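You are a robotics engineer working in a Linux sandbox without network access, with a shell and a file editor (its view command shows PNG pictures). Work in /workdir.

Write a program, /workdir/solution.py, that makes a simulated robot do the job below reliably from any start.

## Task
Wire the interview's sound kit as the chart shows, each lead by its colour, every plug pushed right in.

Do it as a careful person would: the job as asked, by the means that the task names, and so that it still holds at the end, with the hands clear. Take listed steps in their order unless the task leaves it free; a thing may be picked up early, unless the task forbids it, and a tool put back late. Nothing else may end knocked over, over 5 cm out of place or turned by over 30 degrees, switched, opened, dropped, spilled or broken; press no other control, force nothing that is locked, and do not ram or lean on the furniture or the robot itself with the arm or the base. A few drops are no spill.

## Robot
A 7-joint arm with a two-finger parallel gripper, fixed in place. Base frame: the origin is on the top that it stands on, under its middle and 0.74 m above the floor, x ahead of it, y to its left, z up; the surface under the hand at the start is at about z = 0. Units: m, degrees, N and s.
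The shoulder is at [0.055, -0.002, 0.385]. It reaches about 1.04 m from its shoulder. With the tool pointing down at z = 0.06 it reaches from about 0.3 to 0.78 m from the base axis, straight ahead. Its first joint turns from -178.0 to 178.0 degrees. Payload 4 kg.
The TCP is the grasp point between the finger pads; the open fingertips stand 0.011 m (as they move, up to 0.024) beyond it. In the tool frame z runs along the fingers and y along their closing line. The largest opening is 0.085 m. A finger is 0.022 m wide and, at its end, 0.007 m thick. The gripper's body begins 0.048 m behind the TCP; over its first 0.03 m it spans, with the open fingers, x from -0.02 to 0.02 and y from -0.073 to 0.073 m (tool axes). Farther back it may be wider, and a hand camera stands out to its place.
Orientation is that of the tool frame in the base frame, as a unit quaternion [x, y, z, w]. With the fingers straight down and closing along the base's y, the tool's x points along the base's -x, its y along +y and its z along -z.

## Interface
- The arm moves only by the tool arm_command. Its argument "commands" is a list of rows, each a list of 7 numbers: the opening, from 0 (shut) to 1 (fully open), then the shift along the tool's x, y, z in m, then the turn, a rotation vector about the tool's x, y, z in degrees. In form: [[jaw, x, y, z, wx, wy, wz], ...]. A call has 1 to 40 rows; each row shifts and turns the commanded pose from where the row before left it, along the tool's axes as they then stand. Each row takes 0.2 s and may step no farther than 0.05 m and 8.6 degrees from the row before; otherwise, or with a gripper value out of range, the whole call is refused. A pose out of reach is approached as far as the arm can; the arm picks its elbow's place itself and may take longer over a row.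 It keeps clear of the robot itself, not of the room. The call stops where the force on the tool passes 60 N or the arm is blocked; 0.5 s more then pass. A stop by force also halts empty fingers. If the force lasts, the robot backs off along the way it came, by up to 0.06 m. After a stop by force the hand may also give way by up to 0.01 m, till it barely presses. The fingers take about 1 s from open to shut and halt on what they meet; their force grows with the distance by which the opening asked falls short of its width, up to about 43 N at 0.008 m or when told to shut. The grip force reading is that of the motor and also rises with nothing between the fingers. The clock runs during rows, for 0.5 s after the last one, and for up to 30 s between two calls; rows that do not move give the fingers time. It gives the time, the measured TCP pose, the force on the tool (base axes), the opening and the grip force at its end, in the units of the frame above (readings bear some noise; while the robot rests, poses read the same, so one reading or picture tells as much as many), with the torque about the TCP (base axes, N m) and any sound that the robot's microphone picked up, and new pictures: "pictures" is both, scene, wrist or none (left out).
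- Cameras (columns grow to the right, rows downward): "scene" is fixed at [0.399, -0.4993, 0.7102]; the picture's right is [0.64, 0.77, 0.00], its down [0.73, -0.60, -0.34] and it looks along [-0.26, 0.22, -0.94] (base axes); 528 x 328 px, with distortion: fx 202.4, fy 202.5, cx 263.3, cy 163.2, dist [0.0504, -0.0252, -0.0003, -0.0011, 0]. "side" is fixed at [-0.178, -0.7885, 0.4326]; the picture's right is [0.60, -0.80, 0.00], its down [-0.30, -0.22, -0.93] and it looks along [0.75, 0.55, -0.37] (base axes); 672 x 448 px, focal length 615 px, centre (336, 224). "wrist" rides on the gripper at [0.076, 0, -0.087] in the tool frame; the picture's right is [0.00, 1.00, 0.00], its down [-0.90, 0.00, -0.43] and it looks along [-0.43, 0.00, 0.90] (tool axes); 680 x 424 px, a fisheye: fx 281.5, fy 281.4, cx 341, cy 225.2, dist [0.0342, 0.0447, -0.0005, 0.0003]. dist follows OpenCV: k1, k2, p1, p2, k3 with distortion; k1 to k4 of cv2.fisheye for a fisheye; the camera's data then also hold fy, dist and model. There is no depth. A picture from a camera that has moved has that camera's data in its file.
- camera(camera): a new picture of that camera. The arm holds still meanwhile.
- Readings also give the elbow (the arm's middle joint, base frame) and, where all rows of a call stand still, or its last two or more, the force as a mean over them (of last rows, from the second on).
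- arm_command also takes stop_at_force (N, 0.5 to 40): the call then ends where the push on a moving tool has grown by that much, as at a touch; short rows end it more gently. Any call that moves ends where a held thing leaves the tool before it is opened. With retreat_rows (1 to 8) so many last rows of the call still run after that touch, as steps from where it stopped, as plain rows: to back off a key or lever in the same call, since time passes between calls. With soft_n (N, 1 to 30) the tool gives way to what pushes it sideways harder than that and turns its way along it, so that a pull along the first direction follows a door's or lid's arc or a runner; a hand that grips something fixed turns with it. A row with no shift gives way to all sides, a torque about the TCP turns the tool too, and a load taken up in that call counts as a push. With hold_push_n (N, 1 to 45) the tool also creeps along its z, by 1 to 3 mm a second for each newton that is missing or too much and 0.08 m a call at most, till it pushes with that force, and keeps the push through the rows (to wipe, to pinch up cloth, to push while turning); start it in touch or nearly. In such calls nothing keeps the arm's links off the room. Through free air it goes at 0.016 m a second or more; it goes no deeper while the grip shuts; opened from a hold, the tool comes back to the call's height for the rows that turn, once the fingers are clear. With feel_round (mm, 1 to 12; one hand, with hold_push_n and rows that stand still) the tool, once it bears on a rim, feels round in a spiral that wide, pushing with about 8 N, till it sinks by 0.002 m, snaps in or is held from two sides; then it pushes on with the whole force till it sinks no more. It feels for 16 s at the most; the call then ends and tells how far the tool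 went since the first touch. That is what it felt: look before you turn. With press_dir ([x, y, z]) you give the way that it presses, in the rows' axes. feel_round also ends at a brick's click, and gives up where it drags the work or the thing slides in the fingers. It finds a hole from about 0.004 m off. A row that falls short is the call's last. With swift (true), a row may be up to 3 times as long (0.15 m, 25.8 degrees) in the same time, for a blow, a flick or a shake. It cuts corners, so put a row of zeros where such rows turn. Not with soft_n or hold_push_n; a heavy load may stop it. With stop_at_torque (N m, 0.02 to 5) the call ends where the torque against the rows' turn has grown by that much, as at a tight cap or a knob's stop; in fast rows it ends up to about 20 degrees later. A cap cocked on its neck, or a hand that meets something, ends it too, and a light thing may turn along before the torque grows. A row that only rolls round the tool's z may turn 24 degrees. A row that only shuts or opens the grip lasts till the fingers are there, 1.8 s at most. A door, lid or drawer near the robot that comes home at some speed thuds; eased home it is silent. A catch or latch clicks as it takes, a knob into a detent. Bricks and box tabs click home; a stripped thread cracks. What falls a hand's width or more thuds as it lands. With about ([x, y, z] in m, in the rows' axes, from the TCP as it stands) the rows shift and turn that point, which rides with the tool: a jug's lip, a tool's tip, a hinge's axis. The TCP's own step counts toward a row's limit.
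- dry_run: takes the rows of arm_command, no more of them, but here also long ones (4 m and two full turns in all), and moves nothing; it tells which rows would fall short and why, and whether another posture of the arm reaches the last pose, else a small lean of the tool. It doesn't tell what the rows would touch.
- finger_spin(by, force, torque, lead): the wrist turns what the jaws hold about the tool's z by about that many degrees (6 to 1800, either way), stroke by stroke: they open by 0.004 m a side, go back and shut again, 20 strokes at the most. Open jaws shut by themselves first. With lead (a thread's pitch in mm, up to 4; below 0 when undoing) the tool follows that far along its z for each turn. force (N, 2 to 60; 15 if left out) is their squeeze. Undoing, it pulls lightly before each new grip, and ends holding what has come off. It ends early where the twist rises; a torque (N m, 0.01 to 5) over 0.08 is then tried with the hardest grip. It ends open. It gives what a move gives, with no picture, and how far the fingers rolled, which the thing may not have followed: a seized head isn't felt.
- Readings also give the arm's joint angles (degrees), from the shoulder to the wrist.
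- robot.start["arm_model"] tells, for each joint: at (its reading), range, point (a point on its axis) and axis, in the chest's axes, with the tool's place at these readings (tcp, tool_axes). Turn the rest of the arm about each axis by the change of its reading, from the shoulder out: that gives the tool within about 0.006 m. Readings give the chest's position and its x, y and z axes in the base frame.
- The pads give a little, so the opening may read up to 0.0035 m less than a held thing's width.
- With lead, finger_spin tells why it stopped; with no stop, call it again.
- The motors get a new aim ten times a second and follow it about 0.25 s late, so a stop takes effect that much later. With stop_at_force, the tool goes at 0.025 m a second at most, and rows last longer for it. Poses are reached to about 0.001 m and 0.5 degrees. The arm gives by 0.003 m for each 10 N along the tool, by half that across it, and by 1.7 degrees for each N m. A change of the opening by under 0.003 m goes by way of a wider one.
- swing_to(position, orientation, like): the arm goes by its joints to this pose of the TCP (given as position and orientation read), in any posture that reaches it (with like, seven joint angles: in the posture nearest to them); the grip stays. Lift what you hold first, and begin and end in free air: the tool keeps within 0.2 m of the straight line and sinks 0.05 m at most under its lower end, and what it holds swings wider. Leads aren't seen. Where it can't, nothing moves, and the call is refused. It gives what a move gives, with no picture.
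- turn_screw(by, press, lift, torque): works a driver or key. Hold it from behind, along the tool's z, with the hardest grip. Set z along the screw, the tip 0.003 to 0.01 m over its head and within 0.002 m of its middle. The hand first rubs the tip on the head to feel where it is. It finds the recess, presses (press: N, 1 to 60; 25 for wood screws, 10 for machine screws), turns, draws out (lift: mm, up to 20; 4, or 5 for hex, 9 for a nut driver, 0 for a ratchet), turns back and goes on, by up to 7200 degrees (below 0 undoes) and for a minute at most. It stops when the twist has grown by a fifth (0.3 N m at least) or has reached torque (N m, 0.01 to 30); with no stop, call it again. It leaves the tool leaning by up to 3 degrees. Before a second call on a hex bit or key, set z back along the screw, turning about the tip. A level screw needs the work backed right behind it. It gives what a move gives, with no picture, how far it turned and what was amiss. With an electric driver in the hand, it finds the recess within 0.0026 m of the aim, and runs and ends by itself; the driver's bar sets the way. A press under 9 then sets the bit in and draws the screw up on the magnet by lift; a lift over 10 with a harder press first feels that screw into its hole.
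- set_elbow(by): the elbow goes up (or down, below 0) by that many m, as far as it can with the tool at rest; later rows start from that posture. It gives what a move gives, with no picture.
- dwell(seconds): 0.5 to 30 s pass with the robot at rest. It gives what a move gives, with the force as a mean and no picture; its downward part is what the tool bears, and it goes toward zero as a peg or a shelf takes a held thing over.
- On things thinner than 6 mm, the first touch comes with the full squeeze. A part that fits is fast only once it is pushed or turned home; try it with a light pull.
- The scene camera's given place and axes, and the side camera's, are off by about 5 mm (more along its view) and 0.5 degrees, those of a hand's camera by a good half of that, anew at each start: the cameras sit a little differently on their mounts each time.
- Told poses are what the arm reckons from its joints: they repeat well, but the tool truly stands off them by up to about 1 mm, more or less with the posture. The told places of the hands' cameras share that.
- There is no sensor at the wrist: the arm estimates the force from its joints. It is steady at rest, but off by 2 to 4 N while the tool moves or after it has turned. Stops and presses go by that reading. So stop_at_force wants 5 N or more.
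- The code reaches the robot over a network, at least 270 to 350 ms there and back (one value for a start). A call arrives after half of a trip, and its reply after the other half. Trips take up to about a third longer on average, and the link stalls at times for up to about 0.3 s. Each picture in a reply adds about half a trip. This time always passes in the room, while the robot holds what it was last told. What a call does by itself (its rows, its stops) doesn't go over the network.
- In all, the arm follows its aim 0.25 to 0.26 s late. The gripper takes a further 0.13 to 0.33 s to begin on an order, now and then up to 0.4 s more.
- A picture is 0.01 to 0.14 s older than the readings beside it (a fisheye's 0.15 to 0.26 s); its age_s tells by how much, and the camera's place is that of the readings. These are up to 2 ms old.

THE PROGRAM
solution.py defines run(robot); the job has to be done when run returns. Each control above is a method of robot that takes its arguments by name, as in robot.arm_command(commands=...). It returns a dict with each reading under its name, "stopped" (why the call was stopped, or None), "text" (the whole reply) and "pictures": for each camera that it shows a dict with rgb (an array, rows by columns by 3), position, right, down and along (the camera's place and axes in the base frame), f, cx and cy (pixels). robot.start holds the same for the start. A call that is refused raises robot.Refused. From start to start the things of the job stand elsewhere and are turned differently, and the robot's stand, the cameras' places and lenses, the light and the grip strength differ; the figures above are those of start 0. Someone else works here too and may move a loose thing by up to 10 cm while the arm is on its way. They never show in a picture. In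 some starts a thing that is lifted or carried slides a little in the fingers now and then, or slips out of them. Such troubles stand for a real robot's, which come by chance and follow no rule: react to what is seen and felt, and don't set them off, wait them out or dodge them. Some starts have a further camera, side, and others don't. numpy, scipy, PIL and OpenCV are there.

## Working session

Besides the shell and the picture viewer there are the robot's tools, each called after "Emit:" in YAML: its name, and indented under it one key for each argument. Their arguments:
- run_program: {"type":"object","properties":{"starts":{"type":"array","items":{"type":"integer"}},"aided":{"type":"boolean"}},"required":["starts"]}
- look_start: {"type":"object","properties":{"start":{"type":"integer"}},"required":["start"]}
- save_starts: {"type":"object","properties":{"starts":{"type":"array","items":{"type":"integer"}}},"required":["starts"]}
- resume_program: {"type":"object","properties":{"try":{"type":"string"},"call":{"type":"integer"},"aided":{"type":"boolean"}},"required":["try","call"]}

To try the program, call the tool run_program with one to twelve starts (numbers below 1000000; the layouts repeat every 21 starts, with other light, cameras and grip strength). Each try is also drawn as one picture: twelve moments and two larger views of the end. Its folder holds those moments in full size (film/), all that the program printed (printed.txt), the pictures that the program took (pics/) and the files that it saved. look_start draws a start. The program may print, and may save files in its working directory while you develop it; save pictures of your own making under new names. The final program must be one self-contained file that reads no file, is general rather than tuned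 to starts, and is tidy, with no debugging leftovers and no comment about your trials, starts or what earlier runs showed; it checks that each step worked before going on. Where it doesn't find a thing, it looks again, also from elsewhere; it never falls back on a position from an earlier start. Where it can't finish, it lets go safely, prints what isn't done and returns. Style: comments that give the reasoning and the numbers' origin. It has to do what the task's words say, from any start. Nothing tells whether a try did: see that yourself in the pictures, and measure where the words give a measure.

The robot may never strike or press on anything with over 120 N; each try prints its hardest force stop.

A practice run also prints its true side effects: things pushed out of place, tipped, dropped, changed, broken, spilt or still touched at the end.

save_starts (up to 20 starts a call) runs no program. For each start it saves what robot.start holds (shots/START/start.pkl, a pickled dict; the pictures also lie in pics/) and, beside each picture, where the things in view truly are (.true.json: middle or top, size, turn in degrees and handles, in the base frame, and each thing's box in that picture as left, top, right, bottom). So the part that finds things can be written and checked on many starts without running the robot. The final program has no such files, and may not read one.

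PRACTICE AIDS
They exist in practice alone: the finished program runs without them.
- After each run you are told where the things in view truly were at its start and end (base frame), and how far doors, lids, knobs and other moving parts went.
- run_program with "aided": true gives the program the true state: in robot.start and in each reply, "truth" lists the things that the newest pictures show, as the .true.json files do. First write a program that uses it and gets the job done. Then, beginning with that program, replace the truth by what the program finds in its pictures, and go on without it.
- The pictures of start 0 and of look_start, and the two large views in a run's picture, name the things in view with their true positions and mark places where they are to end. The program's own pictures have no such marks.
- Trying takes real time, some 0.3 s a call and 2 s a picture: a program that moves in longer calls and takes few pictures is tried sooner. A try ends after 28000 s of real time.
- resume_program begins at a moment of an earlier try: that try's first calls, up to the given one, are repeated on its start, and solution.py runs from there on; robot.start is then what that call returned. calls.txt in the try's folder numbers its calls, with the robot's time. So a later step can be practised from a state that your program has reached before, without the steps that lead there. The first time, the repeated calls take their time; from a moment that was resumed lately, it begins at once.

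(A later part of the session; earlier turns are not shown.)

```bash
cd /workdir && wc -l src/*.py && cat src/p0_geometry.py
```

```text
  174 src/p0_geometry.py
  191 src/p1_arm.py
  202 src/p2_kit.py
  224 src/p3_leads.py
  232 src/p4_plan.py
  266 src/p5_act.py
 1289 total
"""Wire the interview's sound kit as its chart shows.

The six devices stand in one straight row with their sockets to the front.  The program
finds that row, calibrates the hand camera on its sockets, and then takes the leads in the
chart's order: it looks for a plug, grips it from above, pushes it into its socket and
checks that it is home.  Plugs that lie awkwardly are first moved to a better place.

Lengths are in m, angles in degrees, forces in N.  Once the row is found, everything is
reckoned in the kit's frame: the origin is on the table under the middle of the mixer's
sockets, x runs along the row from host to speaker, y points into the sockets, z up.
"""
import itertools
from collections import Counter, namedtuple

import cv2
import numpy as np
from scipy.ndimage import maximum_filter
from scipy.optimize import least_squares
from scipy.spatial import KDTree
from scipy.spatial.transform import Rotation
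def note(*a):  #DBG
    with open('log.txt', 'a') as f, np.printoptions(precision=4, suppress=True, linewidth=200):  #DBG
        print(*[round(float(x), 4) if isinstance(x, (float, np.floating)) else x for x in a], file=f)  #DBG

# ---------------------------------------------------------------------------- the kit

# Sizes of the kit, measured in rectified pictures of the hand camera.
SOCKET_HEIGHT = 0.038
SOCKET_X = {'HOST OUT': -0.260, 'GUEST OUT': -0.160, 'MIXER MIC A': -0.072,
            'MIXER MIC B': -0.024, 'MIXER POWER': 0.024, 'MIXER OUT': 0.072,
            'BATTERY POWER': 0.160, 'RECORDER IN': 0.249, 'RECORDER OUT': 0.301,
            'SPEAKER IN': 0.400}

# The chart, row by row, with each lead's plugs: radius of the body, radius and length of
# the pin (6.35 mm jack, 5.5 mm power plug, 3.5 mm jack).
Lead = namedtuple('Lead', 'colour sockets radius pin_radius pin_length')
CHART = (Lead('red', ('HOST OUT', 'MIXER MIC A'), 0.007, 0.0032, 0.030),
         Lead('yellow', ('GUEST OUT', 'MIXER MIC B'), 0.007, 0.0032, 0.030),
         Lead('black', ('MIXER POWER', 'BATTERY POWER'), 0.006, 0.0027, 0.010),
         Lead('blue', ('MIXER OUT', 'RECORDER IN'), 0.006, 0.0018, 0.014),
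         Lead('green', ('RECORDER OUT', 'SPEAKER IN'), 0.006, 0.0018, 0.014))
LEAD_OF = {name: lead for lead in CHART for name in lead.sockets}

# Backward from a plug's shoulder (where the pin begins): the metal collar, the coloured
# body and the tapered boot end at these distances.
COLLAR_END, BODY_END, BOOT_END = 0.0025, 0.030, 0.041
CABLE_RADIUS, CABLE_LENGTH = 0.002, 0.34

# Boxes as (lowest corner, highest corner).
MIXER = ((-0.100, 0.001, 0), (0.100, 0.122, 0.070))
RECORDER = ((0.220, 0.001, 0), (0.330, 0.100, 0.070))
DEVICES = (((-0.297, 0.001, 0), (-0.223, 0.072, 0.070)),    # host
           ((-0.197, 0.001, 0), (-0.123, 0.072, 0.070)),    # guest
           MIXER,
           ((0.123, 0.001, 0), (0.197, 0.090, 0.070)),      # battery
           RECORDER,
           ((0.355, 0.001, 0), (0.445, 0.090, 0.152)))      # speaker
OBSTACLES = np.array(DEVICES + (
    ((-0.297, 0.050, 0), (-0.123, 0.072, 0.150)),           # the two aerials
    ((-0.090, 0.035, 0), (0.090, 0.110, 0.092)),            # the mixer's knobs
    ((-0.300, 0.140, 0), (0.300, 0.400, 0.270))))           # the chart
TABLE_FRONT = -0.31

X, Y, UP = np.eye(3)


def socket_place(name):
    return np.array([SOCKET_X[name], 0, SOCKET_HEIGHT])


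# --------------------------------------------------------------------------- geometry

def unit(vector):
    return vector / np.linalg.norm(vector, axis=-1, keepdims=True)


def turn(axis, degrees):
    return Rotation.from_rotvec(np.radians(degrees) * axis).as_matrix()


def ahead(heading):
    """The level direction of a heading: 0 is into the sockets, anticlockwise counts up."""
    return np.array([-np.sin(np.radians(heading)), np.cos(np.radians(heading)), 0])


def heading_of(direction):
    return np.degrees(np.arctan2(-direction[0], direction[1]))


def wrap(degrees):
    return (degrees + 180) % 360 - 180


def steps(first, last, step):
    return np.arange(first, last + step / 2, step)


def grid(origin, across, along, across_range, along_range, step):
    """Points of a plane, as an array of rows (along) by columns (across) by 3."""
    a, b = np.meshgrid(steps(*across_range, step), steps(*along_range, step))
    return origin + a[..., None] * across + b[..., None] * along


def box_points(box, step):
    """Points spread over a box's surface."""
    axes = [np.linspace(low, high, int((high - low) / step) + 2) for low, high in zip(*box)]
    points = np.stack(np.meshgrid(*axes), -1).reshape(-1, 3)
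    return points[(np.isclose(points, box[0]) | np.isclose(points, box[1])).any(1)]


def level_distance(points, others):
    """For each point, how far the nearest of the others is as seen from above."""
    return KDTree(others[:, :2]).query(points[..., :2])[0]


class Attitude(namedtuple('Attitude', 'heading pitch roll')):
    """How the hand stands over a level plug that points along heading.

    The fingers close across the plug and the camera is on the cable's side, from where it
    sees pin and socket between the fingers.  With pitch the hand leans back over the
    cable; with roll it leans to the left, about the plug.
    """

    UPRIGHT = np.column_stack([-Y, -X, -UP])

    @classmethod
    def of(cls, axes):
        heading, roll, pitch = Rotation.from_matrix(axes @ cls.UPRIGHT.T).as_euler('ZYX', degrees=True)
        return cls(heading, pitch, -roll)

    def axes(self):
        angles = [self.heading, -self.roll, self.pitch]
        return Rotation.from_euler('ZYX', angles, degrees=True).as_matrix() @ self.UPRIGHT


class Plug(namedtuple('Plug', 'lead shoulder heading')):
    """A level plug, placed by the middle of its shoulder."""

    def at(self, forward):
        """The point on its axis that far ahead of the shoulder."""
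        return self.shoulder + forward * ahead(self.heading)

    @property
    def tip(self):
        return self.at(self.lead.pin_length)

    @property
    def middle(self):
        return self.at(-BODY_END / 2)

    @property
    def tail(self):
        return self.at(-BOOT_END)

    def radius_at(self, forward):
        ends = [-BOOT_END - 0.001, -BOOT_END, -BODY_END - 1e-4, -BODY_END, 0, 1e-4]
        return np.interp(forward, ends, [CABLE_RADIUS, 0.0027, 0.004, self.lead.radius,
                                         self.lead.radius, self.lead.pin_radius])

    def local(self, points):
        """How far the points lie ahead of the shoulder, and how far to a side."""
        offsets = (points - self.shoulder) @ turn(UP, self.heading)
        return offsets[:, 1], abs(offsets[:, 0])

    def surface(self):
        right = ahead(self.heading - 90)
        return np.array([self.at(forward) + self.radius_at(forward) * side
                         for forward in steps(-BOOT_END, self.lead.pin_length, 0.002)
                         for side in (right, -right, UP, -UP)])


def plug_in(name):
    """The plug that is home in this socket."""
    return Plug(LEAD_OF[name], socket_place(name), 0)
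```

```bash
cd /workdir && cat src/p1_arm.py && cat src/p5_act.py
```

```text
# --------------------------------------------------------------------------- the hand

FULL_GAP = 0.085
PAD_HALF_WIDTH, PAD_THICKNESS, PAD_LENGTH = 0.011, 0.007, 0.038
CAMERA_MOUNT = np.array([0.076, 0, -0.087])
# From the arm's model: the wrist lies 0.31 behind the TCP, and with the elbow some 20
# degrees short of either of its ends it is 0.724 or 0.28 from the shoulder.
WRIST_BEHIND_TCP, LONGEST_REACH, SHORTEST_REACH = 0.31, 0.724, 0.28
SHOULDER = np.array([0.06, 0, 0.385])


def fingertip(gap):
    """How far the fingertips stand beyond the TCP: they swing on links 0.057 long, which
    gives the 0.011 (open) and 0.024 (shut) of the robot's description."""
    return np.sqrt(0.057 ** 2 - (gap / 2 - 0.006) ** 2) - 0.033


def finger_boxes(gap):
    """Pad, back and linkage of each finger, and the knuckles, in the tool frame."""
    half, tip = gap / 2, fingertip(gap)
    one_side = (((-PAD_HALF_WIDTH, half, tip - PAD_LENGTH),
                 (PAD_HALF_WIDTH, half + PAD_THICKNESS, tip)),
                ((-0.008, half, tip - PAD_LENGTH), (0.008, half + 0.016, tip - 0.008)),
                ((-0.020, half, -0.050), (0.020, half + 0.034, tip - 0.034)),
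                ((-0.020, 0, -0.100), (0.020, 0.075, -0.040)))
    return one_side + tuple(((x0, -y1, z0), (x1, -y0, z1))
                            for (x0, y0, z0), (x1, y1, z1) in one_side)


def hand_points():
    """Points on the half-shut hand in the tool frame.  Its outline is taken from side
    views, with 0.005 to spare for all but the fingers."""
    boxes = (((-0.061, -0.025, -0.123), (-0.030, 0.025, -0.077)),    # block on its front
             ((0.040, -0.025, -0.130), (0.105, 0.025, -0.075)),      # hand camera
             ((0.030, -0.051, -0.175), (0.087, 0.051, -0.131)))      # housing above that
    points = [box_points(box, 0.012) for box in finger_boxes(0.024) + boxes]
    angles = np.radians(steps(0, 345, 15))
    for z in steps(-0.22, -0.10, 0.015):
        radius = 0.043 if z > -0.14 else 0.052
        points.append(np.column_stack([radius * np.cos(angles), radius * np.sin(angles),
                                       np.full(len(angles), z)]))
    return np.vstack(points)


HAND = hand_points()


def hand_is_clear(position, attitude):
    """Whether the hand keeps off the devices and the chart."""
    points = (HAND @ attitude.axes().T + position)[:, None]
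    inside = (points > OBSTACLES[:, 0] - 0.002) & (points < OBSTACLES[:, 1] + 0.002)
    return not inside.all(-1).any()


class Arm:
    """Moves and looks in the working frame: first the base's, later the kit's."""

    def __init__(self, robot):
        self.robot = robot
        self.reply = robot.start
        self.origin, self.yaw = np.zeros(3), 0.0
        self.camera_offset = np.zeros(6)
        self.opening = FULL_GAP
        # Rows count from the pose that the robot was last told, not from where it is, so
        # that pose is kept here as position and attitude.
        self.aim = np.r_[self.position, Attitude.of(self.axes)]

    def shift_frame(self, origin, yaw):
        """Take a new working frame, given in the present one."""
        self.origin = self.origin + turn(UP, self.yaw) @ origin
        self.yaw += yaw
        self.aim[:3] = (self.aim[:3] - origin) @ turn(UP, yaw)
        self.aim[3] -= yaw

    def from_base(self, point):
        return (np.asarray(point) - self.origin) @ turn(UP, self.yaw)

    @property
    def position(self):
        return self.from_base(self.reply['position'])

    @property
    def axes(self):
        return turn(UP, -self.yaw) @ Rotation.from_quat(self.reply['orientation']).as_matrix()

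    @property
    def gap(self):
        return self.reply['finger_gap']

    def heard(self, sound):
        return sound in str(self.reply.get('heard', ''))

    def wrist(self, position, attitude):
        """From the shoulder to the wrist."""
        return position - WRIST_BEHIND_TCP * attitude.axes()[:, 2] - self.from_base(SHOULDER)

    def last_joint(self, position, attitude):
        """About where the last joint stands: at 0 the camera is on the far side."""
        return attitude.heading + wrap(180 - heading_of(self.wrist(position, attitude)))

    def reaches(self, position, attitude):
        """The last joint turns 250 degrees either way."""
        return (SHORTEST_REACH < np.linalg.norm(self.wrist(position, attitude)) < LONGEST_REACH
                and abs(self.last_joint(position, attitude)) < 235)

    def can_stand(self, position, attitude):
        return self.reaches(position, attitude) and hand_is_clear(position, attitude)

    def within_reach(self, position, attitude):
        """The attitude, rolled as far as it takes to reach that position."""
        rolled = (attitude._replace(roll=attitude.roll + more) for more in steps(0, 30, 2))
        return next((one for one in rolled if self.reaches(position, one)), attitude)

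    def send(self, rows, **options):
        """Send rows, given without their opening; True if they ran to their end."""
        rows = [[self.opening / FULL_GAP, *map(float, row)] for row in rows]
        for first in range(0, len(rows), 40):
            self.reply = self.robot.arm_command(commands=rows[first:first + 40],
                                                pictures='none', **options)
            note('   cmd', len(rows), options or '', 't', self.reply['clock'], np.round(self.position * 1e3, 1), np.round(Attitude.of(self.axes), 1), self.reply['contact_force'], self.gap, (self.reply['stopped'] or '')[:90], self.reply.get('heard', ''))  #DBG
            if self.reply['stopped']:
                return False
        return True

    def travel(self, *stations, step=0.03, touching=False, **options):
        """Go straight from one (position, attitude) to the next, step metres a row; True
        if nothing stopped the tool.  touching says that something may hold it back."""
        aims = [self.aim]
        for position, attitude in stations:
            change = np.r_[position, attitude or aims[-1][3:]] - aims[-1]
            count = int(max(np.linalg.norm(change[:3]) / step, abs(change[3:]).sum() / 7)) + 1
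            aims += list(aims[-1] + np.outer(np.arange(1, count + 1) / count, change))
        poses = [(aim[:3], Attitude(*aim[3:]).axes()) for aim in aims]
        rows = [np.r_[(p1 - p0) @ r0, Rotation.from_matrix(r0.T @ r1).as_rotvec(degrees=True)]
                for (p0, r0), (p1, r1) in zip(poses, poses[1:])]
        arrived = self.send(rows + [np.zeros(6)], **options)
        # A stop leaves the robot aiming where it is.  In free air a small miss is half the
        # arm's scatter and half an error of this reckoning.
        miss = np.r_[self.position - aims[-1][:3], wrap(Attitude.of(self.axes) - aims[-1][3:])]
        if not arrived:
            miss[3] = self.heading_near(aims) - aims[-1][3]
        share = 1 if not arrived else 0 if touching else 0.5 if abs(miss[:3]).max() < 0.002 else 1
        self.aim = aims[-1] + share * miss
        return arrived

    def heading_near(self, aims):
        """The tool's heading, counted as along these aims."""
        heading = Attitude.of(self.axes).heading
        nearest = min((aim[3] for aim in aims), key=lambda other: abs(wrap(heading - other)))
        return nearest + wrap(heading - nearest)

    def move(self, position, attitude=None, **options):
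        return self.travel((position, attitude), **options)

    def swing(self, position, attitude):
        """Go there by the joints, ending with the elbow up."""
        frame = turn(UP, self.yaw)
        target = self.origin + frame @ position
        like = [wrap(heading_of(target) + 90), 35, 0, 90, 0, 55, wrap(self.last_joint(position, attitude))]
        self.reply = self.robot.swing_to(
            position=target.tolist(), like=[float(angle) for angle in like],
            orientation=Rotation.from_matrix(frame @ attitude.axes()).as_quat().tolist())
        note('   swing', np.round(like), self.reply['joint angles'], self.reply['stopped'])  #DBG
        self.aim = np.r_[self.position, Attitude.of(self.axes)]

    def set_opening(self, opening):
        self.opening = opening
        self.send([np.zeros(6)] * 2)

    def picture(self, camera):
        picture = dict(self.robot.camera(camera=camera)['pictures'][camera])
        if camera == 'wrist':
            # Its told place is up to 0.002 off the told TCP, and it is the TCP that has to
            # meet what the pictures show.
            tool = Rotation.from_quat(self.reply['orientation'])
            picture['position'] = self.reply['position'] + tool.apply(CAMERA_MOUNT)
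        return picture

    def view_of(self, picture):
        axes = np.array([picture['right'], picture['down'], picture['along']])
        return View(picture, self.from_base(picture['position']), axes @ turn(UP, self.yaw))

    def look(self):
        view = self.view_of(self.picture('wrist')).shifted(self.camera_offset)
        dump(view, self)  #DBG
        return TableView(view, self.position, self.axes, self.gap)
def dump(view, arm):  #DBG
    import pickle  #DBG
    arm.looks = getattr(arm, 'looks', 0) + 1  #DBG
    note('   look', arm.looks)  #DBG
    pickle.dump((view.picture, view.position, view.axes, arm.position, arm.axes, arm.gap, arm.origin, arm.yaw), open(f'look{arm.looks:03d}.pkl', 'wb'))  #DBG
# ----------------------------------------------------------------------------- acting

# The arm's force reading wanders by up to 4 N on the move; a push of 12 N is a real one,
# and still well short of the 20 N that pull a plug out of its socket.
GUARD = 12
# A plug goes over its socket's catch at 11 to 15 N.
SEATING_FORCE = 24
# A carried plug passes over those that are home, and with the grip this far in front of
# the row the hand clears the devices whichever way it is turned.
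CARRY_HEIGHT, CARRY_LINE = 0.065, -0.085
# The smallest pin finds its hole from 0.0013 off: rings of aims 0.0018 apart leave no gaps.
POKES = [np.zeros(3)] + [radius * turn(Y, angle) @ UP for radius, step in ((0.0018, 60), (0.0035, 30))
                         for angle in sorted(steps(-180, 180 - step, step), key=lambda a: -abs(np.cos(np.radians(a))))]


def let_go(arm, opening):
    """Open and draw the fingers back along themselves."""
    arm.move(arm.position, touching=True)
    arm.set_opening(opening)
    away = arm.position - HOVER * arm.axes[:, 2]
    arm.travel((away, None), (np.r_[away[:2], max(away[2], 0.15)], None), step=0.02)


def take(arm, grasp):
    """Look at the plug from close by and grip it; returns the grasp as it was made, or
    None if the plug is no longer there or the fingers did not get it."""
    arm.opening = grasp.opening
    above = np.r_[grasp.hover[:2], 0.16]
    arm.travel((above, arm.within_reach(above, grasp.attitude)), (grasp.hover, grasp.attitude))
    plug, misfit = fit_plug([arm.look()], grasp.plug)
    note('hover', misfit, (plug.shoulder - grasp.plug.shoulder) * 1e3, plug.heading - grasp.plug.heading, (arm.position - grasp.hover) * 1e3)  #DBG
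    if misfit == HIDDEN and grasp.forward < -BODY_END:
        # The fingers hide a plug that is gripped from the side by its cable.
        plug, misfit = grasp.plug, 0
    if (misfit > 0.5 or np.linalg.norm(plug.middle - grasp.plug.middle) > 0.007
            or np.linalg.norm(arm.position - grasp.hover) > 0.005):
        let_go(arm, grasp.opening)
        return None
    grasp = grasp._replace(plug=plug)
    arm.travel((grasp.hover, grasp.attitude), (grasp.position, None), step=0.005, touching=True, stop_at_force=GUARD)
    if arm.position[2] < grasp.position[2] + 0.005:
        arm.set_opening(0)
        note('grip', grasp.width, arm.gap, (arm.position - grasp.position) * 1e3)  #DBG
        if arm.gap > 0.0005:
            return grasp
    let_go(arm, grasp.opening)
    return None


def holds(arm, grasp):
    """Whether the plug, and nothing besides, is between the fingers."""
    return abs(arm.gap - grasp.width) < 0.0012


def put_down(arm, grasp, height):
    """Carry what is held, that much over the table, to the grasp's place and let go."""
    level = grasp.position[2] + height
    stations = [(np.r_[arm.position[:2], max(level, arm.position[2])], None),
                (np.r_[grasp.position[:2], level], grasp.attitude), (grasp.position + 0.001 * UP, None)]
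    arm.travel(*stations, step=0.005, touching=True, stop_at_force=GUARD)
    let_go(arm, grasp.opening)


class HeldPlug:
    """A plug in the fingers, and what the hand does with it at a socket."""

    def __init__(self, arm, plug, name, attitude):
        self.arm, self.name, self.attitude = arm, name, attitude
        # The pads centre the plug and turn it parallel to themselves.
        self.tip_in_tool = (plug.tip - arm.position) @ arm.axes * [1, 0, 1]
        self.home = plug.lead.pin_length

    @property
    def tip(self):
        """Where the pin's tip is, from the socket's mouth."""
        return self.arm.position + self.arm.axes @ self.tip_in_tool - socket_place(self.name)

    def station(self, tip):
        return socket_place(self.name) + tip - self.attitude.axes() @ self.tip_in_tool, self.attitude

    def carry(self):
        """Bring the pin before its socket; True if nothing held it up."""
        start, before = self.arm.position, self.station(-0.008 * Y)[0]
        height = before[2] + CARRY_HEIGHT - SOCKET_HEIGHT
        lifted = start - self.arm.axes[:, 2] * 0.02
        return self.arm.travel((lifted, None), (np.array([lifted[0], min(lifted[1], CARRY_LINE), height]), None),
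                               (np.array([before[0], CARRY_LINE, height]), self.attitude),
                               (before, None), step=0.006, stop_at_force=GUARD)

    def find_hole(self, first_aim):
        """Poke at the socket until the pin goes in; True if it did.

        The arm gives about 0.001 for each newton, so an aim 0.012 deep overcomes the hole's
        friction (5 N) but does no harm on the rim, where the pads yield by 0.002 at most.
        Straight pokes, unlike rubbing, do not turn the plug in the fingers.
        """
        for offset in POKES:
            aim = first_aim + offset
            self.arm.travel(self.station(np.array([self.tip[0], -0.004, self.tip[2]])), self.station(aim - 0.004 * Y))
            if self.arm.gap < 0.008:
                break
            self.arm.travel(self.station(aim - 0.004 * Y), self.station(aim + 0.012 * Y),
                            step=0.003, touching=True, stop_at_force=SEATING_FORCE)
            note('poke', aim * 1e3, np.round(self.tip * 1e3, 1))  #DBG
            if self.tip[1] > 0.003 or self.arm.heard('snap'):
                return True
        return False

    def push_home(self):
        """Push until the plug is over its catch; True if it snapped in or holds fast."""
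        snapped = self.arm.heard('snap')
        for force in (SEATING_FORCE, SEATING_FORCE + 10):
            line = self.tip * [1, 0, 1]
            self.arm.travel(self.station(line + self.tip[1] * Y), self.station(line + (self.home + 0.001 * force) * Y),
                            step=0.003, touching=True, stop_at_force=force)
            snapped = snapped or self.arm.heard('snap')
            note('push', force, np.round(self.tip * 1e3, 1), snapped)  #DBG
            if snapped:
                return True
        # Without the sound, a light pull tells.
        self.arm.travel(self.station(line + (self.home - 0.007) * Y), step=0.002, touching=True)
        note('pull', np.round(self.tip * 1e3, 1))  #DBG
        return abs(self.tip[1] - self.home) < 0.002

    def withdraw(self):
        self.arm.travel(self.station(self.tip * [1, 0, 1] - 0.03 * Y), step=0.005)


class Job:
    """Takes the steps one by one, each from a fresh look at the table."""

    def __init__(self, arm):
        self.arm = arm
        self.seated = set()
        # Plugs that seemed to stand out, and then proved fast when pushed again.
        self.felt_home = set()
        # Where the holes turned out to be: the next pin is aimed at their median.
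        self.hole_offsets = [np.zeros(3)]
        # For each colour since its last success: failed tries, and the grasps by which it was moved.
        self.failures = Counter()
        self.shifted = {colour: [] for colour in COLOURS}

    def insert(self, grasp, name):
        arm = self.arm
        grasp = take(arm, grasp)
        if not grasp:
            return False
        if not holds(arm, grasp):
            let_go(arm, grasp.opening)
            return False
        held = HeldPlug(arm, grasp.plug, name, insertion_attitude(arm, grasp.pitch, name))
        arm.look()  #DBG
        if held.carry() and holds(arm, grasp):
            arm.look()  #DBG
            if held.find_hole(np.median(self.hole_offsets, 0)):
                offset = held.tip * [1, 0, 1]
                if held.push_home():
                    self.hole_offsets.append(offset)
                    let_go(arm, grasp.opening)
                    return True
            held.withdraw()
        # The plug has shifted in the fingers or something is in its way: lay it back, to be
        # gripped afresh.
        if arm.gap > 0.002:
            put_down(arm, grasp, CARRY_HEIGHT)
        else:
            let_go(arm, grasp.opening)
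        return False

    def shift(self, scene, plugs, keep_off=None):
        """Move one of these plugs to a better place; False if none can be gripped."""
        options = [option for plug in plugs
                   for option in shifts(self.arm, scene, plug, self.shifted[plug.lead.colour], keep_off)]
        if not options:
            return False
        _, grasp, placed = min(options, key=cost_of)
        note('SHIFT', grasp.plug.lead.colour, round(_, 2), grasp.plug.middle, grasp[1:], '->', placed.plug.middle, placed.plug.heading)  #DBG
        self.shifted[grasp.plug.lead.colour].append(grasp)
        self.failures[grasp.plug.lead.colour] = 0
        if take(self.arm, grasp):
            put_down(self.arm, placed, 0.016)
        return True

    def step(self, scene):
        """Do the most promising thing; False if there is nothing to be done."""
        # After two failures at one place, a plug is tried at another.
        options = [option for option in insertions(self.arm, scene) if self.failures[option.grasp.plug.lead.colour] < 2]
        note('SCENE', [(p.lead.colour, *np.round(p.middle[:2] * 1e3).astype(int).tolist(), round(p.heading)) for p in scene.plugs])  #DBG
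        note('   options', [(o.grasp.plug.lead.colour, round(o.grasp.plug.middle[0] * 1e3), o.name, round(float(o.cost), 2)) for o in sorted(options, key=lambda o: o.cost)[:6]])  #DBG
        if not options:
            return self.shift(scene, scene.plugs)
        best = min(options, key=cost_of)
        in_the_way = [plug for plug in best.hindered if len(self.shifted[plug.lead.colour]) < 2]
        if self.shift(scene, in_the_way, best.course):
            return True
        colour = best.grasp.plug.lead.colour
        note('INSERT', best.name, best.grasp.plug.middle, best.grasp[1:])  #DBG
        if self.insert(best.grasp, best.name):
            self.seated.add(best.name)
            self.failures[colour], self.shifted[colour] = 0, []
        else:
            note('FAILED', best.name)  #DBG
            self.failures[colour] += 1
        return True

    def inspect(self):
        """Look at the row from straight above, push home what stands out and forget what
        has come out; True if every plug that was put in is home."""
        views = look_along(self.arm, SURVEY_STATIONS * [1, 0, 1])
        all_home = True
        for name in sorted(self.seated, key=SOCKET_X.get):
            plug, misfit = fit_plug(views, plug_in(name))
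            short = standing_out(views, name)
            note('inspect', name, misfit, (plug.shoulder - socket_place(name)) * 1e3, short * 1e3)  #DBG
            if misfit > 0.5 or abs(plug.shoulder[0] - SOCKET_X[name]) > 0.005:
                self.seated.remove(name)
                all_home = False
            elif short > 0.002 and name not in self.felt_home:
                self.push_again(name, short)
                all_home = False
        return all_home

    def push_again(self, name, short):
        arm, plug = self.arm, plug_in(name)
        plug = plug._replace(shoulder=plug.at(-short))
        attitude = next(filter(None, (insertion_attitude(arm, pitch, name) for pitch in HOLDS)))
        along = attitude.axes()[:, 2]
        position = plug.at(HOLDS[attitude.pitch]) - (fingertip(0.012) - 0.002) * along
        arm.opening = opening = 2 * plug.lead.radius + 0.008
        arm.travel((position - 0.14 * along, attitude), (position - 0.03 * along, None))
        if arm.move(position, step=0.005, stop_at_force=GUARD):
            arm.set_opening(0)
            if HeldPlug(arm, plug, name, attitude).push_home():
                self.felt_home.add(name)
        let_go(arm, opening)

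    def work(self):
        """True once all plugs have been seen to be home."""
        idle = 0
        for _ in range(30):
            if len(self.seated) == len(SOCKET_X):
                if self.inspect():
                    return True
                continue
            # When a survey has led nowhere, the next is made from other places.
            stations = SURVEY_STATIONS + [(0, 0, 0), (0.06, 0.04, -0.03), (-0.06, -0.06, 0.03)][idle % 3]
            idle = 0 if self.step(Scene(look_along(self.arm, stations), self.seated)) else idle + 1
            if idle == 6:
                break
        return False


def run(robot):
    arm = Arm(robot)
    job = Job(arm)
    try:
        if not find_kit(arm):
            print('Not done: the sound kit was not found.')
            return
        done = job.work()
    except robot.Refused as refusal:
        print('The robot refused a move:', refusal)
        let_go(arm, max(arm.opening, 0.03))
        done = False
    missing = [f'{LEAD_OF[name].colour} into {name}' for name in SOCKET_X if name not in job.seated]
    print('All ten plugs are home.' if done else f'Not done: {", ".join(missing) or "a plug is not fully home"}.')
```

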